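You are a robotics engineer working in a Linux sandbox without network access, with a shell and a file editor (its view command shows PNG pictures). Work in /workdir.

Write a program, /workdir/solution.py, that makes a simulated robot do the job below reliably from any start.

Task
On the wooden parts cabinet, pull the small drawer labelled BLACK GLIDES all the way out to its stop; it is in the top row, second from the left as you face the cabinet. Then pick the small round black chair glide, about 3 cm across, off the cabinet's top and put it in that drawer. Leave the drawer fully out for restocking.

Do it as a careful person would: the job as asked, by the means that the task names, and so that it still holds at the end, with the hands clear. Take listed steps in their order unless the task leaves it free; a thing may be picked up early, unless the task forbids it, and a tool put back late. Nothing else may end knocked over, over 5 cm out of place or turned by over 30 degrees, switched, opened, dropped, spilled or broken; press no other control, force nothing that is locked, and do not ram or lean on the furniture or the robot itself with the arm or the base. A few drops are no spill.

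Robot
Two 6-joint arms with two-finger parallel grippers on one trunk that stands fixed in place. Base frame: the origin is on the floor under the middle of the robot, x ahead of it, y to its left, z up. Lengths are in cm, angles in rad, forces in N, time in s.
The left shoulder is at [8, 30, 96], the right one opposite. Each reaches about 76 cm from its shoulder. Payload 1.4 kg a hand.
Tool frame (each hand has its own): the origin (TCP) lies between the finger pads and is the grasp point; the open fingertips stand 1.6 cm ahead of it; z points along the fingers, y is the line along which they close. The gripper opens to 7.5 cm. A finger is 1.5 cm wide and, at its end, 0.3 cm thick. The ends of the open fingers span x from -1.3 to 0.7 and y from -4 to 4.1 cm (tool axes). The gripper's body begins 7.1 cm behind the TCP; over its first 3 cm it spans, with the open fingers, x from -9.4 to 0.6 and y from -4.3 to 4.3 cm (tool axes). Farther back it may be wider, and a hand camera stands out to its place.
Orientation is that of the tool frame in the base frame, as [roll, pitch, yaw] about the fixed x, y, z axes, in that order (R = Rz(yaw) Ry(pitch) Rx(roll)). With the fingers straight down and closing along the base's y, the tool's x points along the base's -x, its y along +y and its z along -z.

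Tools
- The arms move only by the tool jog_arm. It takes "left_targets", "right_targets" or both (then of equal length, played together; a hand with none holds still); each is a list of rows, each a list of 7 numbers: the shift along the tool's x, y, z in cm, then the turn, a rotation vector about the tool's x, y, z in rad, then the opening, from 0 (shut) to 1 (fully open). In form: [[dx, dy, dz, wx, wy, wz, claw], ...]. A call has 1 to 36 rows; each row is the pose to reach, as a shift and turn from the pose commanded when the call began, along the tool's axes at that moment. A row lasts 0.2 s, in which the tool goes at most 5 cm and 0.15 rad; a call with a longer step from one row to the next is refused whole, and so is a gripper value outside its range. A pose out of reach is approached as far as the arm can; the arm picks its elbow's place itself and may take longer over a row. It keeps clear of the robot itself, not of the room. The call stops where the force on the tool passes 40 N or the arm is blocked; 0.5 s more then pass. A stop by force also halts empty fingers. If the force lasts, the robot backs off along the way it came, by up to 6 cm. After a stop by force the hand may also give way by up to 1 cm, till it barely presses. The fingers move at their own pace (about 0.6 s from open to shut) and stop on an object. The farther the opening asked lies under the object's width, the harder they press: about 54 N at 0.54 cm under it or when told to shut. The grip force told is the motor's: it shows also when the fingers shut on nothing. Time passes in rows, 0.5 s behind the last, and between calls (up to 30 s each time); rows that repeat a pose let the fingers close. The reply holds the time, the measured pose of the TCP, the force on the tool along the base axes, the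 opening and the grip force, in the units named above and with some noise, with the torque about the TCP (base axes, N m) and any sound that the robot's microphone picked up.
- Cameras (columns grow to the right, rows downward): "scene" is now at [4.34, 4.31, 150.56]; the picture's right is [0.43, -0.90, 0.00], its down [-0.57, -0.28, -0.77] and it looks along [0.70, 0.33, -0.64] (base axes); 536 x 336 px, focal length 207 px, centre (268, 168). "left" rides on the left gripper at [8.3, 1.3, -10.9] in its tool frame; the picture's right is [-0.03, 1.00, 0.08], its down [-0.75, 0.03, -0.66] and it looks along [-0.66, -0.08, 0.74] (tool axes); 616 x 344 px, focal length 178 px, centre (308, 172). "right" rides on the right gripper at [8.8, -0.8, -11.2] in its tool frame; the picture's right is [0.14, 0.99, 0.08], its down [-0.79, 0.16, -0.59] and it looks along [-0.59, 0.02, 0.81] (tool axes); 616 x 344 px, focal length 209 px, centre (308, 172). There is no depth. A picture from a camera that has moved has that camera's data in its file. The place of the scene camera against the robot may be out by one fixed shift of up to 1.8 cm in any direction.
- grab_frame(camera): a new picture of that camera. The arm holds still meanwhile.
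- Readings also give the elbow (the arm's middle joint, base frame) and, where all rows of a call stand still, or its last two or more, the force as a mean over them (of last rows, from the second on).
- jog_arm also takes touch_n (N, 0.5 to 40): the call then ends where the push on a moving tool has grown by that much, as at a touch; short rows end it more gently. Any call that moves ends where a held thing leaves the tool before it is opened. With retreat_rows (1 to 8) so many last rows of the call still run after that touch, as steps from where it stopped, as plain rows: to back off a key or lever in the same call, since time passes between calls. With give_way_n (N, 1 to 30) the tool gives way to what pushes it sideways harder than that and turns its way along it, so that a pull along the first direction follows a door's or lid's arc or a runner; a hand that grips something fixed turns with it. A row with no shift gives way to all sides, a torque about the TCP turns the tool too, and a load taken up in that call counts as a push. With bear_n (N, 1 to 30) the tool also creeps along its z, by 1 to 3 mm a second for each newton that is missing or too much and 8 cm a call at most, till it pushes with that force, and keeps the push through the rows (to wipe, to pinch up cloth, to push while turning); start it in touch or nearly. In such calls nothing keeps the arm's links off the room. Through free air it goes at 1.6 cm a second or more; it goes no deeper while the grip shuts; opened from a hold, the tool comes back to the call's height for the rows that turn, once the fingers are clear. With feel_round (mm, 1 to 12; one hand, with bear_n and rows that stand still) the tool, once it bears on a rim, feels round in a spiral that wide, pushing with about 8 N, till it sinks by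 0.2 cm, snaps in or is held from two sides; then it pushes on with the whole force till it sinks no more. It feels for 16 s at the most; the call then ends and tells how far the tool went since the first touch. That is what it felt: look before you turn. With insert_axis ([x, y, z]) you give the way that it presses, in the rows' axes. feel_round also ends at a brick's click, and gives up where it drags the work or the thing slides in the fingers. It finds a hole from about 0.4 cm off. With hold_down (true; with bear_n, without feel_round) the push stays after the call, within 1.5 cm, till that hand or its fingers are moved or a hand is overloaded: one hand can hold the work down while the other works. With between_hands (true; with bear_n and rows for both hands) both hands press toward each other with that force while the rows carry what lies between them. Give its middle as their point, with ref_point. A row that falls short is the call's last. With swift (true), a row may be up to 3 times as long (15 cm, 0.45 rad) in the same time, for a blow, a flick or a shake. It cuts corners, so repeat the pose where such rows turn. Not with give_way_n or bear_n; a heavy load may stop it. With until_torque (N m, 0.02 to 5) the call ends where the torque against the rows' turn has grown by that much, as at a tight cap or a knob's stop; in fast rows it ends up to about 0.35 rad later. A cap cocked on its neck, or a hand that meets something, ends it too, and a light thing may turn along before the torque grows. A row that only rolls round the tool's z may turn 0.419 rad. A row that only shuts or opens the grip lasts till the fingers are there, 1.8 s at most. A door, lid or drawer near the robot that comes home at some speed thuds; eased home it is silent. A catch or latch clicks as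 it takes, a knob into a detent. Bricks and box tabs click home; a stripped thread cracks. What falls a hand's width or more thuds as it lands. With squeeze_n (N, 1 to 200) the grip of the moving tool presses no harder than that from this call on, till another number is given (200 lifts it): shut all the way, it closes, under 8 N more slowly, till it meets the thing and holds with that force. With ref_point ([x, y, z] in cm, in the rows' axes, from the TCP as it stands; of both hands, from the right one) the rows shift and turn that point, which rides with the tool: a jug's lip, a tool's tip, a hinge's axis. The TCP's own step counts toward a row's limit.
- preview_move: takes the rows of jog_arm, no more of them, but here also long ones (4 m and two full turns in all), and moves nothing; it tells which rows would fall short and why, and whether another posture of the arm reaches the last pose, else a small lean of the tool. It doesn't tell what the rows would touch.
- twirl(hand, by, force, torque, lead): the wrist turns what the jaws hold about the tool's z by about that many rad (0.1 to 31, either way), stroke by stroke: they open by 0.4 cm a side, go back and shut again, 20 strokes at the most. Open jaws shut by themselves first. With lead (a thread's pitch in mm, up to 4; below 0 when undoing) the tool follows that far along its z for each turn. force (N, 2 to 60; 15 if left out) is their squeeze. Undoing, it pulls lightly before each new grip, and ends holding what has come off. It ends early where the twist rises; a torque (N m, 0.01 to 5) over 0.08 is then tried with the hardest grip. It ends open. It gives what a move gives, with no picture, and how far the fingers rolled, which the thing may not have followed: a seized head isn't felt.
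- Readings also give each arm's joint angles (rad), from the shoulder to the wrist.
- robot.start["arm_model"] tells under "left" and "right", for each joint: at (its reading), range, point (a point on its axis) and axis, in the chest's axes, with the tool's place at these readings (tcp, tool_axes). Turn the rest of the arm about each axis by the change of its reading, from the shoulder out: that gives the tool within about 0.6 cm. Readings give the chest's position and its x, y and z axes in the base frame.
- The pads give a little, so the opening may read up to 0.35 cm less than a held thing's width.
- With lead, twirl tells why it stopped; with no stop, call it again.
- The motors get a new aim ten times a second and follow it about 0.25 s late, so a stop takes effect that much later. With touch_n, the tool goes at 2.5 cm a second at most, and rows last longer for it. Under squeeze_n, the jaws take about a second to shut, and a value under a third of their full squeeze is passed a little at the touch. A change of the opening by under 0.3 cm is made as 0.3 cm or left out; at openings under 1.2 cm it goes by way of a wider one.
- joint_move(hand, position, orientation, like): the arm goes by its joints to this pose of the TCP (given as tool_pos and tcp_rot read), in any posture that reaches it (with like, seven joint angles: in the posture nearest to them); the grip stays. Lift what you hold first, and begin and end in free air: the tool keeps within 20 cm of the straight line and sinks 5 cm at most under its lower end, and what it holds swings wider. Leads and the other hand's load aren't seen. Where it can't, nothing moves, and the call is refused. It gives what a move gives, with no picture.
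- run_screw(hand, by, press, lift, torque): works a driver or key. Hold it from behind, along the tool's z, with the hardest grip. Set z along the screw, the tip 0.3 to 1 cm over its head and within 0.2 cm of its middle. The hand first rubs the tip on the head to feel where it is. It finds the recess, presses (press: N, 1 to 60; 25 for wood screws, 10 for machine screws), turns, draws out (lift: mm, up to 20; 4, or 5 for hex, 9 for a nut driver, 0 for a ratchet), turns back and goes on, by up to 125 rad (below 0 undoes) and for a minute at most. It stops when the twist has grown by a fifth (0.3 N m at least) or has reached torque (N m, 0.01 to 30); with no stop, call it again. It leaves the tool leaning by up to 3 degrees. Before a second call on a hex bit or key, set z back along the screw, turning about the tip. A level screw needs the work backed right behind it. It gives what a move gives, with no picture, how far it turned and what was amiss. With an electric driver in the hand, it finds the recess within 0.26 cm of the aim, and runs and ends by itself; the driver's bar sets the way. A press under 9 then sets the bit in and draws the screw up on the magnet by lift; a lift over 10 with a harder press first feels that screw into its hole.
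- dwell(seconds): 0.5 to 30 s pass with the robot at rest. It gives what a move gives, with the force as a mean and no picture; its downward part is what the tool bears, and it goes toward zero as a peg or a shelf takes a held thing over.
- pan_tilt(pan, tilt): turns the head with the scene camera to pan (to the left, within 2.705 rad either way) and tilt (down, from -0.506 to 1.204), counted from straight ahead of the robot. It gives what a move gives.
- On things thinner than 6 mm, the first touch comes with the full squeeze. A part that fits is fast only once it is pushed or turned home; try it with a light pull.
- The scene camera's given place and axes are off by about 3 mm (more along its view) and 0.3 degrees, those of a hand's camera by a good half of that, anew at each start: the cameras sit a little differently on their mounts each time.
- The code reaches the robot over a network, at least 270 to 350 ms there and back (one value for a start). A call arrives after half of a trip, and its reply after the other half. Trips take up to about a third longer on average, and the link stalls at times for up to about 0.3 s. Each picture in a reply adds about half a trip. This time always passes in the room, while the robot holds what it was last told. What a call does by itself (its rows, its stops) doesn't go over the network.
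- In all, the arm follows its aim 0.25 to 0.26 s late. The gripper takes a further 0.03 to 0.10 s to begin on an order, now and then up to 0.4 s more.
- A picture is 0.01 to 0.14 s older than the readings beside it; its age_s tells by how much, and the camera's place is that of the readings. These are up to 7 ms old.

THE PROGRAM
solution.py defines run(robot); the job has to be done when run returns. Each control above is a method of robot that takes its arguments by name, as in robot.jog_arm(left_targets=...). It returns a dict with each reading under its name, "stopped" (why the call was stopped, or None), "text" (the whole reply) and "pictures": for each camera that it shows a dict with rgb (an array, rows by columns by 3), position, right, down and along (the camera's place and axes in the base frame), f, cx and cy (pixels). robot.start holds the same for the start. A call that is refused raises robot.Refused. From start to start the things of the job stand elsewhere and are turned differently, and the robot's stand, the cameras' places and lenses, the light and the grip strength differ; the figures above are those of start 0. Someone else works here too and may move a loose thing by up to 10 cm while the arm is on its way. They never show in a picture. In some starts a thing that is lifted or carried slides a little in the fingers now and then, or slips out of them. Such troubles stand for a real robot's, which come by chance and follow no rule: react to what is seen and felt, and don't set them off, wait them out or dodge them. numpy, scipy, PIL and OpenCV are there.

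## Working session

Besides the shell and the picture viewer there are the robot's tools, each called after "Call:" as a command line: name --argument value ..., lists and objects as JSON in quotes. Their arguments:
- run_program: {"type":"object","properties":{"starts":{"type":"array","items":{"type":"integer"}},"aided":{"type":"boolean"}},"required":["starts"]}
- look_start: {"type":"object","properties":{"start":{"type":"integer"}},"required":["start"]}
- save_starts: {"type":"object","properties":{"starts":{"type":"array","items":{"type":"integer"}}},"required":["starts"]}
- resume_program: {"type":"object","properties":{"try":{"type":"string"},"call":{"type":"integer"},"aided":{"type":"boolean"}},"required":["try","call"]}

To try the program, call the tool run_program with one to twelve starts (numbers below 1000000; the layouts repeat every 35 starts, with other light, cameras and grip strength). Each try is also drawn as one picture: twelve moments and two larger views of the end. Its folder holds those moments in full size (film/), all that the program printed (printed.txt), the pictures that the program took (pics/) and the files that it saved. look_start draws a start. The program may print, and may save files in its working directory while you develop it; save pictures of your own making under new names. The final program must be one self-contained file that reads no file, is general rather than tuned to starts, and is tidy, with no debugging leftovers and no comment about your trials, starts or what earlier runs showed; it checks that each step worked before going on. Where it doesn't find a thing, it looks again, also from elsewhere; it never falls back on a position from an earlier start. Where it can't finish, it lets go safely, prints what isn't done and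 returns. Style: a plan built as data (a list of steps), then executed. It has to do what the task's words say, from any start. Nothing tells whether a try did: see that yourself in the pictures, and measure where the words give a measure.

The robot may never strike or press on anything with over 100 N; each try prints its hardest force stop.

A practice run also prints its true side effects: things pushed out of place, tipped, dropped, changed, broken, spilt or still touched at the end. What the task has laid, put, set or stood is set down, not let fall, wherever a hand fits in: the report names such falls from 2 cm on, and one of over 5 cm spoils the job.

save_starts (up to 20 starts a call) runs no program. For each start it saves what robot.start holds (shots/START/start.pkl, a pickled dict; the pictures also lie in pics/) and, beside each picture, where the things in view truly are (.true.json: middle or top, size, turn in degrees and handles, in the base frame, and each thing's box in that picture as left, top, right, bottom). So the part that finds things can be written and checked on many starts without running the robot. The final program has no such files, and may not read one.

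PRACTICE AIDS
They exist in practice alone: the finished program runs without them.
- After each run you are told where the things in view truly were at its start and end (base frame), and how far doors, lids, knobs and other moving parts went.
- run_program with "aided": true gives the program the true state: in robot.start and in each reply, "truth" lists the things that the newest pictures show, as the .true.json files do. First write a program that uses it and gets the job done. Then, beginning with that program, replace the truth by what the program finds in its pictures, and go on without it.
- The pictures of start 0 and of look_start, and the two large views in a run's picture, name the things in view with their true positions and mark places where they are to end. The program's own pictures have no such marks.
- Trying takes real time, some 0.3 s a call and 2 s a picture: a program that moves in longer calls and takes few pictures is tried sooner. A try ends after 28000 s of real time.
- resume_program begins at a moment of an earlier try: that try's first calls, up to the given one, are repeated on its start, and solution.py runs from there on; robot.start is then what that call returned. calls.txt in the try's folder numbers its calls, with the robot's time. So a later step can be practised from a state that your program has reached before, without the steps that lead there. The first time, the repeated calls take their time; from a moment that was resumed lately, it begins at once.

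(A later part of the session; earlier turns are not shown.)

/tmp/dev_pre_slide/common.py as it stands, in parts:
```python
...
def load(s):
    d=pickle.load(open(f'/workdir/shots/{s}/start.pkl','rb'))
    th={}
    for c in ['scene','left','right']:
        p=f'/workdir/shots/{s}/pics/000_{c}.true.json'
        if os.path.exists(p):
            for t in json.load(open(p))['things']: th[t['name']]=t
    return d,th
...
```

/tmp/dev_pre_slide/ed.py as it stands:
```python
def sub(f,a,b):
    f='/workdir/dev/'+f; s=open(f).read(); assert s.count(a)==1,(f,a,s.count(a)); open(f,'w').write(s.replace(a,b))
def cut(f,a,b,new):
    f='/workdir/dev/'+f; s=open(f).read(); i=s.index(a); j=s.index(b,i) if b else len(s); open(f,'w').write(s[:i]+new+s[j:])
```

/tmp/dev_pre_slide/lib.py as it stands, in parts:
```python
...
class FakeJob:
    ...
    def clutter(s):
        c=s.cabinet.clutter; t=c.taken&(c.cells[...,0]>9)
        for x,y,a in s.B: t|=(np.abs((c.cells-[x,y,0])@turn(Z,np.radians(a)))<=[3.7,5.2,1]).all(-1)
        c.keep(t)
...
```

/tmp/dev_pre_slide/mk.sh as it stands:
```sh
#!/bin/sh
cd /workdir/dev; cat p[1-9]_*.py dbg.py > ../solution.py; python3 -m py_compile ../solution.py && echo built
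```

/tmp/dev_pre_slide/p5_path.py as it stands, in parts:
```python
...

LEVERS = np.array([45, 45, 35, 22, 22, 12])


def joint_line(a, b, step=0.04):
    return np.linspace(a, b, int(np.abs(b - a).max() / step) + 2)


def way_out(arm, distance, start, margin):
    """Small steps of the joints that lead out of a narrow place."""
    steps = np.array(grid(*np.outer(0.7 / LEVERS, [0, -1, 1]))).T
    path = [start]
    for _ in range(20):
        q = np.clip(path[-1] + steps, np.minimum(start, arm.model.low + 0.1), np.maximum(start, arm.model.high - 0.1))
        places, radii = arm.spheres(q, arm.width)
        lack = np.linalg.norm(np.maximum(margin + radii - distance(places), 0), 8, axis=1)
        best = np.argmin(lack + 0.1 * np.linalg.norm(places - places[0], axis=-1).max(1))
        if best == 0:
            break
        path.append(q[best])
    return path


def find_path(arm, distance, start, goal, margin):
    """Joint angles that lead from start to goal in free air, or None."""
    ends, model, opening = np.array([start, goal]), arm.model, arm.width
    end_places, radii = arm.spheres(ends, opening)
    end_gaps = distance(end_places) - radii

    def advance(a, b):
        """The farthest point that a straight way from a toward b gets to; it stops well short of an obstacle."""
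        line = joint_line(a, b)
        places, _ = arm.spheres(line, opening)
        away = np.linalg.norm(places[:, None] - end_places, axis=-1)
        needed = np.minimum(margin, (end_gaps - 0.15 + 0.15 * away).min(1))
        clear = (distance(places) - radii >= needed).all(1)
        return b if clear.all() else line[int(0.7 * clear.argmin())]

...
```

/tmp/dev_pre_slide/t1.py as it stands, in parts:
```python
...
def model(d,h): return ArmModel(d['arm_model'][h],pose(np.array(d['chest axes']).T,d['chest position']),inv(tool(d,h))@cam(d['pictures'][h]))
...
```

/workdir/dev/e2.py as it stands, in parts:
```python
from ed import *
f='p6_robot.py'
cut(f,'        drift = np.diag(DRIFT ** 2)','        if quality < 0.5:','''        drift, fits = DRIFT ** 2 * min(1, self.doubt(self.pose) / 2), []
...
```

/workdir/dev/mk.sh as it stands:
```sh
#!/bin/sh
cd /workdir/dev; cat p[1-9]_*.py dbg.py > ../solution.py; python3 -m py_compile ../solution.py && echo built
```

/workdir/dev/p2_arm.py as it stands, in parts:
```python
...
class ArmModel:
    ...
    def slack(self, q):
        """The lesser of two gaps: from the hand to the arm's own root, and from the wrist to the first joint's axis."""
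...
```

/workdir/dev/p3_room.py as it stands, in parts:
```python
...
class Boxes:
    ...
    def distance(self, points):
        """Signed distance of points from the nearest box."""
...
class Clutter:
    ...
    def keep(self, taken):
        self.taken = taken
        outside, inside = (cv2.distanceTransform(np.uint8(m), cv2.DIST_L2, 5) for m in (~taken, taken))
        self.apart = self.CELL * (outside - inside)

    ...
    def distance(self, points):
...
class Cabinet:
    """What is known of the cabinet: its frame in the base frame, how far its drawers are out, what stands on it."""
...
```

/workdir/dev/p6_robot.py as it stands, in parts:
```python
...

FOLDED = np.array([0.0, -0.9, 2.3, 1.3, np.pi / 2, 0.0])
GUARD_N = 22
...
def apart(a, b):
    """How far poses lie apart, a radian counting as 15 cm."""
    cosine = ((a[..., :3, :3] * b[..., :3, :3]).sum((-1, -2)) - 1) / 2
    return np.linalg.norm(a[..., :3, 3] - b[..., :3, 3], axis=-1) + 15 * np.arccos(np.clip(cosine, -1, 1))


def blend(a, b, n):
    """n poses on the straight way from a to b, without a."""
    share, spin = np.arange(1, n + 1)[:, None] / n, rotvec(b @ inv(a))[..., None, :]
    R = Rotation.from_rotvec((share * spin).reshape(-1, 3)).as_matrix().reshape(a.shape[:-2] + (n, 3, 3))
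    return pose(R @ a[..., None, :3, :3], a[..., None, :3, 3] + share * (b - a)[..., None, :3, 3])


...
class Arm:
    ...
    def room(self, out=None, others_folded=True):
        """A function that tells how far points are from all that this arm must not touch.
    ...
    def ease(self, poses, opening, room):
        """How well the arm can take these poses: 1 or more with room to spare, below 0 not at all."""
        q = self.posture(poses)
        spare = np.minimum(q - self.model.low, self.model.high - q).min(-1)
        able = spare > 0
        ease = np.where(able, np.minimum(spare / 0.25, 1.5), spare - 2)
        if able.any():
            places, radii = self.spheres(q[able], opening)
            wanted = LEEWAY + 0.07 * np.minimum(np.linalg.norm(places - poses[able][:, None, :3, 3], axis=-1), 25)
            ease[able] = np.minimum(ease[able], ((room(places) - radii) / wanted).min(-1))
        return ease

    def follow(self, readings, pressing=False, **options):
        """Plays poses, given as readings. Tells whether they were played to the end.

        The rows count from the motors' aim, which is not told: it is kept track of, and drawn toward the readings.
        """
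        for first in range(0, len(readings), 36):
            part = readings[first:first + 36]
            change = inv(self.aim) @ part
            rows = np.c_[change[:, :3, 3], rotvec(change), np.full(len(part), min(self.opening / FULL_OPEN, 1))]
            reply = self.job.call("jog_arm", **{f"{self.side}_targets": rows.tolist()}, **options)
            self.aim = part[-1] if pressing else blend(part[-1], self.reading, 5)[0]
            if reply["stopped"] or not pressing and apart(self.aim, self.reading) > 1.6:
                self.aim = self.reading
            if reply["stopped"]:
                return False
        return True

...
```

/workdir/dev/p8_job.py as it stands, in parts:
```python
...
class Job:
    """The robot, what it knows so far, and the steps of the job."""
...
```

```bash
cd /workdir/dev; python3 - <<'E'
from ed import *
sub('p6_robot.py','FOLDED = np.array([0.0, -0.9, 2.3, 1.3, np.pi / 2, 0.0])','FOLDED = np.array([0.0, -0.85, 2.1, 1.35, np.pi / 2, 0.0])')
sub('p5_path.py','''LEVERS = np.array([45, 45, 35, 22, 22, 12])
''','''LEVERS = np.array([45, 45, 35, 22, 22, 12])
SLACK = 2.0
''')
sub('p5_path.py','''        best = np.argmin(lack + 0.1''','''        lack += 2 * np.maximum(SLACK - arm.model.slack(q), 0)
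        best = np.argmin(lack + 0.1''')
sub('p5_path.py','''    end_gaps = distance(end_places) - radii
''','''    end_gaps, end_slacks = distance(end_places) - radii, model.slack(ends)
''')
sub('p5_path.py','''        return b if clear.all()''','''        clear &= model.slack(line) >= np.minimum(SLACK, (end_slacks - 0.15 + 0.15 * away.max(2)).min(1))
        return b if clear.all()''')
sub('p6_robot.py','''            ease[able] = np.minimum(ease[able], ((room(places) - radii) / wanted).min(-1))
''','''            free = ((room(places) - radii) / wanted).min(-1)
            ease[able] = np.min([ease[able], free, self.model.slack(q[able]) / (1.5 * SLACK)], 0)
''')
sub('p6_robot.py','''            self.aim = part[-1] if pressing else blend(part[-1], self.reading, 5)[0]
            if reply["stopped"] or not pressing and apart(self.aim, self.reading) > 1.6:
                self.aim = self.reading
            if reply["stopped"]:
                return False
''','''            cut_short = reply["stopped"] or "out of reach" in reply["text"]
            self.aim = part[-1] if pressing else blend(part[-1], self.reading, 5)[0]
            if cut_short or not pressing and apart(self.aim, self.reading) > 1.6:
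                self.aim = self.reading
            if cut_short:
                return False
''')
E
grep -h "out of reach" ../runs/02[4-9]*/log.txt | sed 's/.*row [0-9]*: //; s/short by.*//' | sort | uniq -c; grep -H "out of reach" ../runs/02[4-9]*/log.txt | grep -v "1083\|1055" | cut -c9-250 | sed 's/hand out of reach,approached as far as the arm can//' | head -30; sed -n 1,30p t41.py
```

```text
      2 joint 4 at its end (1 is at the shoulder); 
      4 joint 6 at its end (1 is at the shoulder); 
      3 the arm can't take that pose from this posture; 
      2 the arm is stretched; 
     18 the arm would meet the robot's body; 
024_start23/log.txt:  64.8   jog l 3  [-0.77,-16.68,-7.63] lag [-0.3,2.8,0.9] F [-3,3,2] w 2.11  left : row 1 (row 1: the arm is stretched; short by 0.4 cm and 0.0 rad)
025_start26/log.txt:  10.9   jog r 16 T [48.36,-0.86,7.37] lag [0,-0,-7.7] F [0,2,0] w 7.49  right : row 2 (row 2: joint 4 at its end (1 is at the shoulder); short by 0.7 cm and 0.0 rad)
026_start15/log.txt: 197.8   jog l 2  [-12.85,16.91,3.1] lag [0.1,-0.3,0.2] F [-1,-4,2] w 0.0  left : row 2 (row 2: the arm is stretched; short by 0.3 cm and 0.0 rad)
026_start85/log.txt:1449.9   jog l 3  [-9.95,7.51,10.72] lag [0.7,-0.7,-1.7] F [1,-3,-2] w 4.59  left : row 1 (row 1: the arm can't take that pose from this posture; short by 0.0 cm and 0.07 r
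029_start1062/log.txt:  10.4   jog r 16 T [53.41,-1.21,7.51] lag [0,-0,-7.6] F [0,-1,-1] w 7.51  right : row 1 (row 1: joint 4 at its end (1 is at the shoulder); short by 0.4 cm and 0.0 rad)
from t39 import *
ims=[]
for n,s,V in surveys():
    if s not in (120,28,50,9,10,31): continue
    d,C,g,B=truth(s%35); R=[]
    for l in V:
        c=Clutter(); v=logview(l); m=battery_pixels(v,l['eye']); c.carve(v,l['eye'],m)
        for x,y,a in B[:2]:
            F=apply(pose(turn(Z,np.radians(a)),(x,y,1)),np.array(grid(np.linspace(-3,3,7),np.linspace(-4.7,4.7,9),[0])).T); R.append((c.distance(F).max(),len(R),v,l,m,F))
    for u,_,v,l,m,F in sorted(R,reverse=True)[:2]:
        S=3; im=cv2.resize(np.uint8(v.rgb),None,fx=S,fy=S,interpolation=cv2.INTER_CUBIC); cv2.drawContours(im,cv2.findContours(cv2.resize(np.uint8(m),None,fx=S,fy=S,interpolation=0),cv2.RETR_LIST,1)[0],-1,(0,255,0),1)
        for z in (-.6,7.2):
            for p in (v.project(l['eye'],F[[0,8,54,62]]+z*Z)+.5)*S: cv2.circle(im,(int(p[0]),int(p[1])),2,(255,0,255),-1)
        p=((v.project(l['eye'],F.mean(0)[None]+4*Z)[0])*S).astype(int); im=np.pad(im,((300,300),(300,300),(0,0)))[p[1]+160:p[1]+440,p[0]+160:p[0]+440].copy(); cv2.putText(im,f'{s} {u:.1f}',(4,14),0,.5,(255,0,0),1); ims.append(im)
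sheet(ims,'a',4)
```

```bash
cd /workdir/dev; cat > t53.py <<'E'
from lib import *
np.set_printoptions(precision=2,suppress=True,linewidth=170)
def restore(run,k):
    start,S,M=pickle.load(open(glob.glob(f'../runs/{run}/state.pkl')[0],'rb')); st=S[k]
    class R: pass
    R.start=start; j=Job(R); j.readings.update(st['readings']); c=j.cabinet=Cabinet(st['frame']); c.out,c.seen=st['out'],st['seen']; c.clutter.keep(st['taken'])
    for a,x in zip(j.arms,st['arms']): a.error,a.scatter,a.seen_at,a.aim,a.opening=x
    j.glide,j.taken_at,j.hold=st['glide'],st['grip'],st['hold']
    return j,st
if __name__=='__main__':
  for run,k in (('029_start1083',0),('029_start1083',7),('029_start1055',6),('029_start1055',7)):
    j,st=restore(run,k); side,goal=st['goal'][0]; a=j.arms[side=='right']; t=time.time()
    p=find_path(a,a.room(others_folded=False),a.joints,FOLDED,4.0); q=np.vstack([joint_line(x,y,.05) for x,y in zip(p,p[1:])])
    print(len(p),round(time.time()-t,1),a.model.slack(q))
E
python3 t53.py; ./mk.sh
```

```text
2 0.0 [-0.8  -0.18  0.51  1.24  2.01  2.32  2.52  2.7   2.87  3.02  3.14]
2 0.0 [-0.59  0.16  0.95  1.77  2.14  2.38  2.61  2.81  2.99  3.14]
3 0.4 [-0.09  0.5   1.06  1.59  1.59  2.1   2.58  3.02]
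3 0.5 [-1.87 -0.43  0.88  2.05  3.09  3.99  3.99  3.83  3.02]
built
```

Call:
run_program --starts '[1083,1055,1056,1057,1058,1059,1061,1063,1064,1066,1067,1068]'

```text
start 1083: the program ran to its end; ended at 263 s after 94 calls; force stops 0; side effects: none; picture: runs/031_start1083/film.png
truly, at the start (base frame, cm): black glides drawer middle [56.6, 8.9, 86.7], slid to 0.0 (shut 0.0, open 16.4); felt glide middle [45.1, 24.8, 95.6], turned -99.0 degrees; white glides drawer middle [44.8, 17.2, 86.7], slid to 3.19 (shut 0.0, open 16.4); beech plugs ten drawer middle [47.2, 19.3, 78.2], slid to 0.0 (shut 0.0, open 16.4); beech keys sixty drawer middle [47.2, 19.3, 69.7], slid to 0.0 (shut 0.0, open 16.4); speaker battery middle [49.2, 15.0, 99.9], turned -3.0 degrees; speaker battery middle [66.1, -7.0, 99.9], turned -48.0 degrees; beech plugs fourteen drawer middle [63.6, -3.6, 78.2], slid to 3.06 (shut 0.0, open 16.4); beech shims six drawer middle [47.2, 19.3, 61.2], slid to 0.0 (shut 0.0, open 16.4); speaker battery middle [57.4, 2.7, 99.9], turned -45.0 degrees; brown glides drawer middle [65.9, -1.5, 86.7], slid to 0.0 (shut 0.0, open 16.4); size twelve beech plug middle [56.5, 12.2, 77.1], turned -43.0 degrees; grey glides drawer middle [75.3, -12.0, 86.7], slid to 0.0 (shut 0.0, open 16.4); beech plugs twelve drawer middle [54.4, 6.9, 78.2], slid to 2.89 (shut 0.0, open 16.4); beech plugs sixteen drawer middle [75.3, -12.0, 78.2], slid to 0.0 (shut 0.0, open 16.4); size fourteen beech plug middle [65.7, 1.6, 77.1], turned -43.0 degrees
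truly, at the end (base frame, cm): black glides drawer middle [44.4, -2.1, 86.7], slid to 16.4 (shut 0.0, open 16.4); felt glide middle [41.7, -4.6, 85.5], turned -92.0 degrees; cab a top [45.1, -1.4, 84.8], turned -48.0 degrees; white glides drawer middle [44.8, 17.2, 86.7], slid to 3.19 (shut 0.0, open 16.4); speaker battery middle [49.2, 15.0, 99.9], turned -3.0 degrees; beech plugs ten drawer middle [47.2, 19.3, 78.2], slid to 0.0 (shut 0.0, open 16.4)
truly, parts that move: black glides drawer slides from 0 (shut) to 164 (open) mm: 0 at the start, 0 to 164 on the way, 164 at the end; white glides drawer slides from 0 (shut) to 164 (open) mm: 31.9 at the start, 31.9 to 31.9 on the way, 31.9 at the end; beech plugs ten drawer slides from 0 (shut) to 164 (open) mm: 0 at the start, 0 to 0 on the way, 0 at the end; beech keys sixty drawer slides from 0 (shut) to 164 (open) mm: 0 at the start, 0 to 0 on the way, 0 at the end; beech plugs fourteen drawer slides from 0 (shut) to 164 (open) mm: 30.6 at the start, 30.6 to 30.6 on the way, 30.6 at the end; beech shims six drawer slides from 0 (shut) to 164 (open) mm: 0 at the start, 0 to 0 on the way, 0 at the end; brown glides drawer slides from 0 (shut) to 164 (open) mm: 0 at the start, 0 to 0 on the way, 0 at the end; grey glides drawer slides from 0 (shut) to 164 (open) mm: 0 at the start, 0 to 0 on the way, 0 at the end
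Done: the glide lies in the drawer, and the drawer is fully out.

start 1055: the program ran to its end; ended at 327 s after 105 calls; force stops 0; side effects: none; picture: runs/031_start1055/film.png
truly, at the start (base frame, cm): black glides drawer middle [59.4, 16.3, 86.6], slid to 3.03 (shut 0.0, open 16.4); felt glide middle [41.1, 19.4, 95.5], turned 34.0 degrees; white glides drawer middle [45.7, 20.7, 86.6], slid to 0.0 (shut 0.0, open 16.4); speaker battery middle [52.0, 13.9, 99.8], turned -40.0 degrees; beech plugs ten drawer middle [45.7, 20.7, 78.1], slid to 0.0 (shut 0.0, open 16.4); speaker battery middle [64.1, 15.4, 99.8], turned -2.0 degrees; beech plugs twelve drawer middle [59.7, 19.3, 78.1], slid to 0.0 (shut 0.0, open 16.4); beech keys sixty drawer middle [45.7, 20.7, 69.6], slid to 0.0 (shut 0.0, open 16.4); workshop light switch middle [75.9, 31.2, 115.4], turned to 60.0 degrees (shut 0.0, open 60.0); brown glides drawer middle [73.6, 18.0, 86.6], slid to 0.0 (shut 0.0, open 16.4); beech keys seventy drawer middle [59.7, 19.3, 69.6], slid to 0.0 (shut 0.0, open 16.4); speaker battery middle [77.1, 14.2, 99.8], turned -5.0 degrees; beech shims six drawer middle [45.7, 20.7, 61.1], slid to 0.0 (shut 0.0, open 16.4); beech plugs fourteen drawer middle [73.6, 18.0, 78.1], slid to 0.0 (shut 0.0, open 16.4); six millimetre beech shim middle [45.7, 21.6, 59.4], turned -9.0 degrees
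truly, at the end (base frame, cm): black glides drawer middle [58.1, 3.0, 86.6], slid to 16.4 (shut 0.0, open 16.4); felt glide middle [61.7, -3.3, 85.4], turned 62.0 degrees; cab a top [58.2, 4.0, 84.6], turned -5.0 degrees; white glides drawer middle [45.7, 20.7, 86.6], slid to 0.0 (shut 0.0, open 16.4); speaker battery middle [52.0, 13.9, 99.8], turned -40.0 degrees; beech plugs ten drawer middle [45.7, 20.7, 78.1], slid to 0.0 (shut 0.0, open 16.4); beech keys sixty drawer middle [45.7, 20.7, 69.6], slid to 0.0 (shut 0.0, open 16.4)
truly, parts that move: black glides drawer slides from 0 (shut) to 164 (open) mm: 30.3 at the start, 30.3 to 164 on the way, 164 at the end; white glides drawer slides from 0 (shut) to 164 (open) mm: 0 at the start, 0 to 0 on the way, 0 at the end; beech plugs ten drawer slides from 0 (shut) to 164 (open) mm: 0 at the start, 0 to 0 on the way, 0 at the end; beech plugs twelve drawer slides from 0 (shut) to 164 (open) mm: 0 at the start, 0 to 0 on the way, 0 at the end; beech keys sixty drawer slides from 0 (shut) to 164 (open) mm: 0 at the start, 0 to 0 on the way, 0 at the end; workshop light switch turns from 0 (shut) to 60 (open) degrees: 60 at the start, 60 to 60 on the way, 60 at the end; brown glides drawer slides from 0 (shut) to 164 (open) mm: 0 at the start, 0 to 0 on the way, 0 at the end; beech keys seventy drawer slides from 0 (shut) to 164 (open) mm: 0 at the start, 0 to 0 on the way, 0 at the end
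pick the glide up: the glide no longer lies where it was seen
Done: the glide lies in the drawer, and the drawer is fully out.

start 1056: the program ran to its end; ended at 249 s after 98 calls; force stops 0; side effects: none; picture: runs/031_start1056/film.png
truly, at the start (base frame, cm): black glides drawer middle [59.0, 0.4, 88.0], slid to 3.0 (shut 0.0, open 16.4); felt glide middle [54.6, 8.8, 97.0], turned 96.0 degrees; speaker battery middle [49.1, -26.0, 101.2], turned -94.0 degrees; thirty millimetre beech knob middle [51.3, -41.1, 70.5], turned -97.0 degrees; beige glides drawer middle [59.0, -41.7, 88.0], slid to 0.0 (shut 0.0, open 16.4); beech keys forty drawer middle [59.0, -41.7, 79.5], slid to 0.0 (shut 0.0, open 16.4); battery charger middle [57.9, -47.5, 99.2], turned -94.0 degrees; beech knobs thirty drawer middle [56.1, -41.5, 71.0], slid to 2.92 (shut 0.0, open 16.4); grey glides drawer middle [60.0, -27.7, 88.0], slid to 0.0 (shut 0.0, open 16.4); white glides drawer middle [59.9, 14.4, 88.0], slid to 3.1 (shut 0.0, open 16.4); thirty millimetre beech knob middle [57.1, -41.6, 70.5], turned -99.0 degrees; beech plugs sixteen drawer middle [60.0, -27.7, 79.5], slid to 0.0 (shut 0.0, open 16.4); beech plugs eight drawer middle [58.0, -55.7, 88.0], slid to 0.0 (shut 0.0, open 16.4); speaker battery middle [50.0, -13.0, 101.2], turned -91.0 degrees; battery charger power switch middle [57.5, -53.6, 101.3], turned to 0.0 degrees (shut 0.0, open 90.0); beech keys fifty drawer middle [58.0, -55.7, 79.5], slid to 0.0 (shut 0.0, open 16.4)
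truly, at the end (base frame, cm): black glides drawer middle [45.8, 1.3, 88.0], slid to 16.22 (shut 0.0, open 16.4); felt glide middle [42.1, 0.4, 86.9], turned 37.0 degrees; cab a top [46.8, 1.3, 86.0], turned -94.0 degrees; speaker battery middle [49.1, -26.0, 101.2], turned -94.0 degrees; speaker battery middle [50.0, -13.0, 101.2], turned -91.0 degrees; battery charger middle [57.9, -47.5, 99.2], turned -94.0 degrees
truly, parts that move: black glides drawer slides from 0 (shut) to 164 (open) mm: 30 at the start, 30 to 164 on the way, 162.2 at the end; beige glides drawer slides from 0 (shut) to 164 (open) mm: 0 at the start, 0 to 0 on the way, 0 at the end; beech keys forty drawer slides from 0 (shut) to 164 (open) mm: 0 at the start, 0 to 0 on the way, 0 at the end; beech knobs thirty drawer slides from 0 (shut) to 164 (open) mm: 29.2 at the start, 29.2 to 29.2 on the way, 29.2 at the end; grey glides drawer slides from 0 (shut) to 164 (open) mm: 0 at the start, 0 to 0 on the way, 0 at the end; white glides drawer slides from 0 (shut) to 164 (open) mm: 31 at the start, 31 to 31 on the way, 31 at the end; beech plugs sixteen drawer slides from 0 (shut) to 164 (open) mm: 0 at the start, 0 to 0 on the way, 0 at the end; beech plugs eight drawer slides from 0 (shut) to 164 (open) mm: 0 at the start, 0 to 0 on the way, 0 at the end
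Done: the glide lies in the drawer, and the drawer is fully out.

start 1057: the program ran to its end; ended at 274 s after 88 calls; force stops 0; side effects: none; picture: runs/031_start1057/film.png
truly, at the start (base frame, cm): black glides drawer middle [68.7, 2.1, 87.3], slid to 0.0 (shut 0.0, open 16.4); felt glide middle [54.4, 21.4, 96.2], turned -174.0 degrees; white glides drawer middle [67.4, 16.0, 87.3], slid to 0.0 (shut 0.0, open 16.4); speaker battery middle [67.4, -21.7, 100.4], turned -85.0 degrees; grey glides drawer middle [71.3, -25.8, 87.3], slid to 0.0 (shut 0.0, open 16.4); speaker battery middle [61.2, 8.5, 100.4], turned -41.0 degrees; beech plugs ten drawer middle [67.4, 16.0, 78.8], slid to 0.0 (shut 0.0, open 16.4); beech plugs sixteen drawer middle [71.3, -25.8, 78.8], slid to 0.0 (shut 0.0, open 16.4); beige glides drawer middle [72.6, -39.7, 87.3], slid to 0.0 (shut 0.0, open 16.4); brown glides drawer middle [70.0, -11.9, 87.3], slid to 0.0 (shut 0.0, open 16.4); speaker battery middle [66.2, -8.8, 100.4], turned -82.0 degrees; beech keys forty drawer middle [72.6, -39.7, 78.8], slid to 0.0 (shut 0.0, open 16.4); beech keys sixty drawer middle [67.4, 16.0, 70.3], slid to 0.0 (shut 0.0, open 16.4); beech plugs fourteen drawer middle [70.0, -11.9, 78.8], slid to 0.0 (shut 0.0, open 16.4); beech knobs twenty-five drawer middle [71.3, -25.8, 70.3], slid to 0.0 (shut 0.0, open 16.4); battery charger middle [72.5, -45.7, 98.4], turned -85.0 degrees
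truly, at the end (base frame, cm): black glides drawer middle [52.4, 0.6, 87.3], slid to 16.39 (shut 0.0, open 16.4); felt glide middle [49.0, 0.1, 86.1], turned 147.0 degrees; cab a top [53.4, 0.7, 85.3], turned -85.0 degrees
truly, parts that move: black glides drawer slides from 0 (shut) to 164 (open) mm: 0 at the start, 0 to 164 on the way, 163.9 at the end; white glides drawer slides from 0 (shut) to 164 (open) mm: 0 at the start, 0 to 0 on the way, 0 at the end; grey glides drawer slides from 0 (shut) to 164 (open) mm: 0 at the start, 0 to 0 on the way, 0 at the end; beech plugs ten drawer slides from 0 (shut) to 164 (open) mm: 0 at the start, 0 to 0 on the way, 0 at the end; beech plugs sixteen drawer slides from 0 (shut) to 164 (open) mm: 0 at the start, 0 to 0 on the way, 0 at the end; beige glides drawer slides from 0 (shut) to 164 (open) mm: 0 at the start, 0 to 0 on the way, 0 at the end; brown glides drawer slides from 0 (shut) to 164 (open) mm: 0 at the start, 0 to 0 on the way, 0 at the end; beech keys forty drawer slides from 0 (shut) to 164 (open) mm: 0 at the start, 0 to 0 on the way, 0 at the end
Done: the glide lies in the drawer, and the drawer is fully out.

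start 1058: the program ran to its end; ended at 222 s after 72 calls; force stops 0; side effects: none; picture: runs/031_start1058/film.png
truly, at the start (base frame, cm): black glides drawer middle [64.4, 4.2, 86.6], slid to 2.94 (shut 0.0, open 16.4); felt glide middle [56.1, 24.4, 95.6], turned -81.0 degrees; size sixteen beech plug middle [65.0, -26.4, 77.0], turned -88.0 degrees; beige glides drawer middle [69.1, -37.5, 86.6], slid to 3.13 (shut 0.0, open 16.4); beech plugs sixteen drawer middle [67.7, -23.6, 78.1], slid to 2.91 (shut 0.0, open 16.4); grey glides drawer middle [70.6, -23.2, 86.6], slid to 0.0 (shut 0.0, open 16.4); speaker battery middle [65.8, -12.2, 99.8], turned -83.0 degrees; beech keys forty drawer middle [72.2, -37.1, 78.1], slid to 0.0 (shut 0.0, open 16.4); size sixteen beech plug middle [73.0, -25.5, 77.0], turned -78.0 degrees; size sixteen beech plug middle [72.4, -20.5, 77.0], turned -78.0 degrees; brown glides drawer middle [69.0, -9.3, 86.6], slid to 0.0 (shut 0.0, open 16.4); battery charger middle [72.7, -43.3, 97.6], turned -83.0 degrees; beech knobs twenty-five drawer middle [70.6, -23.2, 69.6], slid to 0.0 (shut 0.0, open 16.4); white glides drawer middle [65.7, 18.5, 86.6], slid to 0.0 (shut 0.0, open 16.4); beech plugs fourteen drawer middle [69.0, -9.3, 78.1], slid to 0.0 (shut 0.0, open 16.4); beech knobs thirty drawer middle [72.2, -37.1, 69.6], slid to 0.0 (shut 0.0, open 16.4)
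truly, at the end (base frame, cm): black glides drawer middle [51.0, 2.7, 86.6], slid to 16.4 (shut 0.0, open 16.4); felt glide middle [47.0, 4.3, 85.5], turned 180.0 degrees; cab a top [52.1, 2.8, 84.6], turned -83.0 degrees
truly, parts that move: black glides drawer slides from 0 (shut) to 164 (open) mm: 29.4 at the start, 29.2 to 164 on the way, 164 at the end; beige glides drawer slides from 0 (shut) to 164 (open) mm: 31.3 at the start, 31.3 to 31.3 on the way, 31.3 at the end; beech plugs sixteen drawer slides from 0 (shut) to 164 (open) mm: 29.1 at the start, 29.1 to 29.1 on the way, 29.1 at the end; grey glides drawer slides from 0 (shut) to 164 (open) mm: 0 at the start, 0 to 0 on the way, 0 at the end; beech keys forty drawer slides from 0 (shut) to 164 (open) mm: 0 at the start, 0 to 0 on the way, 0 at the end; brown glides drawer slides from 0 (shut) to 164 (open) mm: 0 at the start, 0 to 0 on the way, 0 at the end; beech knobs twenty-five drawer slides from 0 (shut) to 164 (open) mm: 0 at the start, 0 to 0 on the way, 0 at the end; white glides drawer slides from 0 (shut) to 164 (open) mm: 0 at the start, 0 to 0 on the way, 0 at the end
Done: the glide lies in the drawer, and the drawer is fully out.

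start 1059: the program ran to its end; ended at 249 s after 80 calls; force stops 0; side effects: none; picture: runs/031_start1059/film.png
truly, at the start (base frame, cm): black glides drawer middle [59.4, 34.6, 88.3], slid to 0.0 (shut 0.0, open 16.4); felt glide middle [50.4, 30.4, 97.3], turned -169.0 degrees; speaker battery middle [57.7, 27.3, 101.5], turned -16.0 degrees; beech plugs ten drawer middle [45.4, 34.8, 79.8], slid to 0.0 (shut 0.0, open 16.4); speaker battery middle [73.2, 23.4, 101.5], turned 2.0 degrees; beech plugs twelve drawer middle [59.4, 34.6, 79.8], slid to 0.0 (shut 0.0, open 16.4); brown glides drawer middle [73.4, 34.4, 88.3], slid to 0.0 (shut 0.0, open 16.4); beech keys sixty drawer middle [45.4, 34.8, 71.3], slid to 0.0 (shut 0.0, open 16.4); beech keys seventy drawer middle [59.3, 31.5, 71.3], slid to 3.09 (shut 0.0, open 16.4); beech plugs fourteen drawer middle [73.4, 34.4, 79.8], slid to 0.0 (shut 0.0, open 16.4); seventy millimetre beech tenon key middle [61.9, 37.2, 69.8], turned 85.0 degrees; speaker battery middle [86.2, 23.2, 101.5], turned -1.0 degrees; beech knobs twenty drawer middle [73.3, 31.2, 71.3], slid to 3.2 (shut 0.0, open 16.4); grey glides drawer middle [87.4, 34.1, 88.3], slid to 0.0 (shut 0.0, open 16.4); beech shims six drawer middle [45.4, 34.8, 62.8], slid to 0.0 (shut 0.0, open 16.4); beech shims nine drawer middle [59.3, 31.4, 62.8], slid to 3.22 (shut 0.0, open 16.4)
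truly, at the end (base frame, cm): black glides drawer middle [59.1, 18.2, 88.3], slid to 16.4 (shut 0.0, open 16.4); felt glide middle [61.3, 12.3, 87.2], turned -172.0 degrees; cab a top [59.1, 19.2, 86.4], turned -1.0 degrees; white glides drawer middle [45.4, 34.8, 88.3], slid to 0.0 (shut 0.0, open 16.4); beech plugs ten drawer middle [45.4, 34.8, 79.8], slid to 0.0 (shut 0.0, open 16.4); speaker battery middle [57.7, 27.3, 101.5], turned -16.0 degrees; beech keys sixty drawer middle [45.4, 34.8, 71.3], slid to 0.0 (shut 0.0, open 16.4)
truly, parts that move: black glides drawer slides from 0 (shut) to 164 (open) mm: 0 at the start, 0 to 164 on the way, 164 at the end; beech plugs ten drawer slides from 0 (shut) to 164 (open) mm: 0 at the start, 0 to 0 on the way, 0 at the end; beech plugs twelve drawer slides from 0 (shut) to 164 (open) mm: 0 at the start, 0 to 0 on the way, 0 at the end; brown glides drawer slides from 0 (shut) to 164 (open) mm: 0 at the start, 0 to 0 on the way, 0 at the end; beech keys sixty drawer slides from 0 (shut) to 164 (open) mm: 0 at the start, 0 to 0 on the way, 0 at the end; beech keys seventy drawer slides from 0 (shut) to 164 (open) mm: 30.9 at the start, 30.9 to 30.9 on the way, 30.9 at the end; beech plugs fourteen drawer slides from 0 (shut) to 164 (open) mm: 0 at the start, 0 to 0 on the way, 0 at the end; beech knobs twenty drawer slides from 0 (shut) to 164 (open) mm: 32 at the start, 32 to 32 on the way, 32 at the end
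Done: the glide lies in the drawer, and the drawer is fully out.

start 1061: the program ran to its end; ended at 198 s after 69 calls; force stops 0; side effects: none; picture: runs/031_start1061/film.png
truly, at the start (base frame, cm): black glides drawer middle [62.9, 8.6, 88.2], slid to 3.1 (shut 0.0, open 16.4); felt glide middle [49.4, 11.0, 97.1], turned 31.0 degrees; white glides drawer middle [53.2, 18.8, 88.2], slid to 2.6 (shut 0.0, open 16.4); beech plugs ten drawer middle [55.1, 20.6, 79.7], slid to 0.0 (shut 0.0, open 16.4); beech keys sixty drawer middle [55.1, 20.6, 71.2], slid to 0.0 (shut 0.0, open 16.4); sixty millimetre beech tenon key middle [57.3, 26.6, 69.6], turned 44.0 degrees; beech shims six drawer middle [55.1, 20.6, 62.7], slid to 0.0 (shut 0.0, open 16.4); speaker battery middle [61.7, 12.4, 101.3], turned -54.0 degrees; six millimetre beech shim middle [55.6, 21.3, 61.0], turned -48.0 degrees; beech plugs twelve drawer middle [65.0, 10.8, 79.7], slid to 0.0 (shut 0.0, open 16.4); beech keys seventy drawer middle [65.0, 10.8, 71.2], slid to 0.0 (shut 0.0, open 16.4); oak plugs sixteen drawer middle [55.1, 20.6, 54.2], slid to 0.0 (shut 0.0, open 16.4)
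truly, at the end (base frame, cm): black glides drawer middle [53.6, -0.9, 88.2], slid to 16.4 (shut 0.0, open 16.4); felt glide middle [53.0, -4.3, 87.0], turned -55.0 degrees; cab a top [54.3, -0.1, 86.2], turned -44.0 degrees; white glides drawer middle [53.2, 18.8, 88.2], slid to 2.6 (shut 0.0, open 16.4)
truly, parts that move: black glides drawer slides from 0 (shut) to 164 (open) mm: 31 at the start, 31 to 164 on the way, 164 at the end; white glides drawer slides from 0 (shut) to 164 (open) mm: 26 at the start, 26 to 26 on the way, 26 at the end; beech plugs ten drawer slides from 0 (shut) to 164 (open) mm: 0 at the start, 0 to 0 on the way, 0 at the end; beech keys sixty drawer slides from 0 (shut) to 164 (open) mm: 0 at the start, 0 to 0 on the way, 0 at the end; beech shims six drawer slides from 0 (shut) to 164 (open) mm: 0 at the start, 0 to 0 on the way, 0 at the end; beech plugs twelve drawer slides from 0 (shut) to 164 (open) mm: 0 at the start, 0 to 0 on the way, 0 at the end; beech keys seventy drawer slides from 0 (shut) to 164 (open) mm: 0 at the start, 0 to 0 on the way, 0 at the end; oak plugs sixteen drawer slides from 0 (shut) to 164 (open) mm: 0 at the start, 0 to 0 on the way, 0 at the end
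Done: the glide lies in the drawer, and the drawer is fully out.

start 1063: the program ran to its end; ended at 581 s after 175 calls; force stops 0; side effects: none; picture: runs/031_start1063/film.png
truly, at the start (base frame, cm): black glides drawer middle [63.9, 9.0, 86.4], slid to 0.0 (shut 0.0, open 16.4); felt glide middle [58.2, 25.7, 95.3], turned -12.0 degrees; white glides drawer middle [51.3, 15.5, 86.4], slid to 2.63 (shut 0.0, open 16.4); size ten beech plug middle [52.5, 21.1, 76.8], turned -33.0 degrees; beech plugs ten drawer middle [51.3, 15.6, 77.9], slid to 2.51 (shut 0.0, open 16.4); size ten beech plug middle [56.5, 18.0, 76.8], turned -33.0 degrees; beech keys sixty drawer middle [52.9, 17.6, 69.4], slid to 0.0 (shut 0.0, open 16.4); beech shims six drawer middle [52.9, 17.6, 60.9], slid to 0.0 (shut 0.0, open 16.4); six millimetre beech shim middle [53.4, 18.4, 59.2], turned -41.0 degrees; size twelve beech plug middle [63.3, 12.3, 76.8], turned -33.0 degrees; beech plugs twelve drawer middle [62.2, 6.8, 77.9], slid to 2.78 (shut 0.0, open 16.4); speaker battery middle [65.6, 11.2, 99.6], turned 17.0 degrees; beech keys seventy drawer middle [63.9, 9.0, 69.4], slid to 0.0 (shut 0.0, open 16.4); size twelve beech plug middle [67.3, 9.2, 76.8], turned -33.0 degrees; oak plugs sixteen drawer middle [52.9, 17.6, 52.4], slid to 0.0 (shut 0.0, open 16.4)
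truly, at the end (base frame, cm): black glides drawer middle [53.8, -3.9, 86.4], slid to 16.4 (shut 0.0, open 16.4); felt glide middle [52.3, -10.4, 85.2], turned -26.0 degrees; cab a top [54.4, -3.1, 84.4], turned -38.0 degrees; white glides drawer middle [51.3, 15.5, 86.4], slid to 2.63 (shut 0.0, open 16.4); beech plugs ten drawer middle [51.3, 15.6, 77.9], slid to 2.51 (shut 0.0, open 16.4)
truly, parts that move: black glides drawer slides from 0 (shut) to 164 (open) mm: 0 at the start, 0 to 164 on the way, 164 at the end; white glides drawer slides from 0 (shut) to 164 (open) mm: 26.3 at the start, 26.3 to 26.3 on the way, 26.3 at the end; beech plugs ten drawer slides from 0 (shut) to 164 (open) mm: 25.1 at the start, 25.1 to 25.1 on the way, 25.1 at the end; beech keys sixty drawer slides from 0 (shut) to 164 (open) mm: 0 at the start, 0 to 0 on the way, 0 at the end; beech shims six drawer slides from 0 (shut) to 164 (open) mm: 0 at the start, 0 to 0 on the way, 0 at the end; beech plugs twelve drawer slides from 0 (shut) to 164 (open) mm: 27.8 at the start, 27.8 to 27.8 on the way, 27.8 at the end; beech keys seventy drawer slides from 0 (shut) to 164 (open) mm: 0 at the start, 0 to 0 on the way, 0 at the end; oak plugs sixteen drawer slides from 0 (shut) to 164 (open) mm: 0 at the start, 0 to 0 on the way, 0 at the end
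pick the glide up: the glide no longer lies where it was seen
draw the glide within reach: the glide still lies where no hand can grip it
Done: the glide lies in the drawer, and the drawer is fully out.

start 1064: the program ran to its end; ended at 249 s after 81 calls; force stops 0; side effects: none; picture: runs/031_start1064/film.png
truly, at the start (base frame, cm): black glides drawer middle [57.1, 10.5, 88.0], slid to 0.0 (shut 0.0, open 16.4); felt glide middle [53.3, 26.9, 96.9], turned 111.0 degrees; white glides drawer middle [46.2, 19.3, 88.0], slid to 0.0 (shut 0.0, open 16.4); beech plugs fourteen drawer middle [66.2, -0.5, 79.5], slid to 2.94 (shut 0.0, open 16.4); beech plugs ten drawer middle [46.2, 19.3, 79.5], slid to 0.0 (shut 0.0, open 16.4); brown glides drawer middle [68.0, 1.8, 88.0], slid to 0.0 (shut 0.0, open 16.4); beech knobs twenty drawer middle [66.1, -0.7, 71.0], slid to 3.17 (shut 0.0, open 16.4); twenty millimetre beech knob middle [66.7, 0.0, 70.3], turned -44.0 degrees
truly, at the end (base frame, cm): black glides drawer middle [46.9, -2.2, 88.0], slid to 16.4 (shut 0.0, open 16.4); felt glide middle [45.4, -7.0, 86.8], turned 19.0 degrees; cab a top [47.5, -1.4, 86.0], turned -39.0 degrees; white glides drawer middle [46.2, 19.3, 88.0], slid to 0.0 (shut 0.0, open 16.4); beech plugs ten drawer middle [46.2, 19.3, 79.5], slid to 0.0 (shut 0.0, open 16.4); beech keys sixty drawer middle [46.2, 19.3, 71.0], slid to 0.0 (shut 0.0, open 16.4)
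truly, parts that move: black glides drawer slides from 0 (shut) to 164 (open) mm: 0 at the start, 0 to 164 on the way, 164 at the end; white glides drawer slides from 0 (shut) to 164 (open) mm: 0 at the start, 0 to 0 on the way, 0 at the end; beech plugs fourteen drawer slides from 0 (shut) to 164 (open) mm: 29.4 at the start, 29.4 to 29.4 on the way, 29.4 at the end; beech plugs ten drawer slides from 0 (shut) to 164 (open) mm: 0 at the start, 0 to 0 on the way, 0 at the end; brown glides drawer slides from 0 (shut) to 164 (open) mm: 0 at the start, 0 to 0 on the way, 0 at the end; beech knobs twenty drawer slides from 0 (shut) to 164 (open) mm: 31.7 at the start, 31.7 to 31.7 on the way, 31.7 at the end; beech keys sixty drawer slides from 0 (shut) to 164 (open) mm: 0 at the start, 0 to 0 on the way, 0 at the end; beech plugs twelve drawer slides from 0 (shut) to 164 (open) mm: 0 at the start, 0 to 0 on the way, 0 at the end
Done: the glide lies in the drawer, and the drawer is fully out.

start 1066: the program ran to its end; ended at 263 s after 90 calls; force stops 0; side effects: none; picture: runs/031_start1066/film.png
truly, at the start (base frame, cm): black glides drawer middle [63.4, -2.6, 86.6], slid to 0.0 (shut 0.0, open 16.4); felt glide middle [59.7, 15.5, 95.6], turned -55.0 degrees; white glides drawer middle [61.3, 11.6, 86.6], slid to 3.09 (shut 0.0, open 16.4); grey glides drawer middle [61.3, -30.5, 86.6], slid to 0.0 (shut 0.0, open 16.4); speaker battery middle [58.6, -19.5, 99.8], turned -94.0 degrees; brown glides drawer middle [59.3, -16.3, 86.6], slid to 3.01 (shut 0.0, open 16.4); beech plugs sixteen drawer middle [61.3, -30.5, 78.1], slid to 0.0 (shut 0.0, open 16.4); beech plugs ten drawer middle [64.4, 11.4, 78.1], slid to 0.0 (shut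 0.0, open 16.4); beige glides drawer middle [60.3, -44.5, 86.6], slid to 0.0 (shut 0.0, open 16.4); beech keys forty drawer middle [60.3, -44.5, 78.1], slid to 0.0 (shut 0.0, open 16.4); speaker battery middle [60.9, 4.8, 99.8], turned -105.0 degrees; battery charger middle [58.9, -50.0, 98.0], turned -94.0 degrees; beech knobs thirty drawer middle [57.8, -44.3, 69.6], slid to 2.5 (shut 0.0, open 16.4); beech knobs twenty-five drawer middle [61.3, -30.5, 69.6], slid to 0.0 (shut 0.0, open 16.4); beech plugs fourteen drawer middle [62.3, -16.5, 78.1], slid to 0.0 (shut 0.0, open 16.4); beech keys sixty drawer middle [64.4, 11.4, 69.6], slid to 0.0 (shut 0.0, open 16.4)
truly, at the end (base frame, cm): black glides drawer middle [47.0, -1.4, 86.6], slid to 16.4 (shut 0.0, open 16.4); felt glide middle [43.4, -1.1, 85.5], turned -136.0 degrees; cab a top [48.0, -1.5, 84.7], turned -94.0 degrees; speaker battery middle [58.6, -19.5, 99.8], turned -94.0 degrees
truly, parts that move: black glides drawer slides from 0 (shut) to 164 (open) mm: 0 at the start, 0 to 164 on the way, 164 at the end; white glides drawer slides from 0 (shut) to 164 (open) mm: 30.9 at the start, 30.9 to 30.9 on the way, 30.9 at the end; grey glides drawer slides from 0 (shut) to 164 (open) mm: 0 at the start, 0 to 0 on the way, 0 at the end; brown glides drawer slides from 0 (shut) to 164 (open) mm: 30.1 at the start, 30.1 to 30.1 on the way, 30.1 at the end; beech plugs sixteen drawer slides from 0 (shut) to 164 (open) mm: 0 at the start, 0 to 0 on the way, 0 at the end; beech plugs ten drawer slides from 0 (shut) to 164 (open) mm: 0 at the start, 0 to 0 on the way, 0 at the end; beige glides drawer slides from 0 (shut) to 164 (open) mm: 0 at the start, 0 to 0 on the way, 0 at the end; beech keys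 forty drawer slides from 0 (shut) to 164 (open) mm: 0 at the start, 0 to 0 on the way, 0 at the end
Done: the glide lies in the drawer, and the drawer is fully out.

start 1067: the program ran to its end; ended at 220 s after 84 calls; force stops 0; side effects: none; picture: runs/031_start1067/film.png
truly, at the start (base frame, cm): black glides drawer middle [57.6, 1.2, 87.0], slid to 0.0 (shut 0.0, open 16.4); felt glide middle [56.3, 17.5, 95.9], turned 89.0 degrees; speaker battery middle [55.7, -30.3, 100.1], turned -87.0 degrees; grey glides drawer middle [59.0, -26.7, 87.0], slid to 0.0 (shut 0.0, open 16.4); speaker battery middle [55.0, -17.3, 100.1], turned -84.0 degrees; beech keys forty drawer middle [56.8, -40.9, 78.5], slid to 2.92 (shut 0.0, open 16.4); beech plugs sixteen drawer middle [59.0, -26.7, 78.5], slid to 0.0 (shut 0.0, open 16.4); white glides drawer middle [56.8, 15.2, 87.0], slid to 0.0 (shut 0.0, open 16.4); beige glides drawer middle [59.7, -40.7, 87.0], slid to 0.0 (shut 0.0, open 16.4); beech plugs ten drawer middle [56.8, 15.2, 78.5], slid to 0.0 (shut 0.0, open 16.4); brown glides drawer middle [58.3, -12.7, 87.0], slid to 0.0 (shut 0.0, open 16.4); beech knobs twenty-five drawer middle [59.0, -26.7, 70.0], slid to 0.0 (shut 0.0, open 16.4); beech plugs fourteen drawer middle [58.3, -12.7, 78.5], slid to 0.0 (shut 0.0, open 16.4); battery charger middle [59.5, -46.7, 98.1], turned -87.0 degrees; beech keys sixty drawer middle [56.8, 15.2, 70.0], slid to 0.0 (shut 0.0, open 16.4); beech knobs thirty drawer middle [59.7, -40.7, 70.0], slid to 0.0 (shut 0.0, open 16.4)
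truly, at the end (base frame, cm): black glides drawer middle [41.2, 0.4, 87.0], slid to 16.4 (shut 0.0, open 16.4); felt glide middle [37.9, 1.3, 85.8], turned 13.0 degrees; cab a top [42.2, 0.4, 85.0], turned -87.0 degrees; speaker battery middle [55.7, -30.3, 100.1], turned -87.0 degrees; speaker battery middle [55.0, -17.3, 100.1], turned -84.0 degrees; grey glides drawer middle [59.0, -26.7, 87.0], slid to 0.0 (shut 0.0, open 16.4); speaker battery middle [54.4, -4.3, 100.1], turned -81.0 degrees; forty millimetre beech tenon key middle [53.0, -38.5, 76.9], turned 0.0 degrees
truly, parts that move: black glides drawer slides from 0 (shut) to 164 (open) mm: 0 at the start, 0 to 164 on the way, 164 at the end; grey glides drawer slides from 0 (shut) to 164 (open) mm: 0 at the start, 0 to 0 on the way, 0 at the end; beech keys forty drawer slides from 0 (shut) to 164 (open) mm: 29.2 at the start, 29.2 to 29.2 on the way, 29.2 at the end; beech plugs sixteen drawer slides from 0 (shut) to 164 (open) mm: 0 at the start, 0 to 0 on the way, 0 at the end; white glides drawer slides from 0 (shut) to 164 (open) mm: 0 at the start, 0 to 0 on the way, 0 at the end; beige glides drawer slides from 0 (shut) to 164 (open) mm: 0 at the start, 0 to 0 on the way, 0 at the end; beech plugs ten drawer slides from 0 (shut) to 164 (open) mm: 0 at the start, 0 to 0 on the way, 0 at the end; brown glides drawer slides from 0 (shut) to 164 (open) mm: 0 at the start, 0 to 0 on the way, 0 at the end
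Done: the glide lies in the drawer, and the drawer is fully out.

start 1068: the program ran to its end; ended at 238 s after 79 calls; force stops 0; side effects: none; picture: runs/031_start1068/film.png
truly, at the start (base frame, cm): 
truly, at the end (base frame, cm): black glides drawer middle [55.0, -3.2, 86.8], slid to 16.4 (shut 0.0, open 16.4); felt glide middle [52.9, -7.6, 85.6], turned -157.0 degrees; cab a top [55.8, -2.6, 84.8], turned -49.0 degrees
truly, parts that move: black glides drawer slides from 0 (shut) to 164 (open) mm: 32 at the start, 32 to 164 on the way, 164 at the end; white glides drawer slides from 0 (shut) to 164 (open) mm: 0 at the start, 0 to 0 on the way, 0 at the end; brown glides drawer slides from 0 (shut) to 164 (open) mm: 0 at the start, 0 to 0 on the way, 0 at the end; workshop light switch turns from 0 (shut) to 60 (open) degrees: 60 at the start, 60 to 60 on the way, 60 at the end; beech plugs twelve drawer slides from 0 (shut) to 164 (open) mm: 0 at the start, 0 to 0 on the way, 0 at the end; beech plugs fourteen drawer slides from 0 (shut) to 164 (open) mm: 0 at the start, 0 to 0 on the way, 0 at the end; beech plugs ten drawer slides from 0 (shut) to 164 (open) mm: 0 at the start, 0 to 0 on the way, 0 at the end; beech keys seventy drawer slides from 0 (shut) to 164 (open) mm: 0 at the start, 0 to 0 on the way, 0 at the end
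Done: the glide lies in the drawer, and the drawer is fully out.
```

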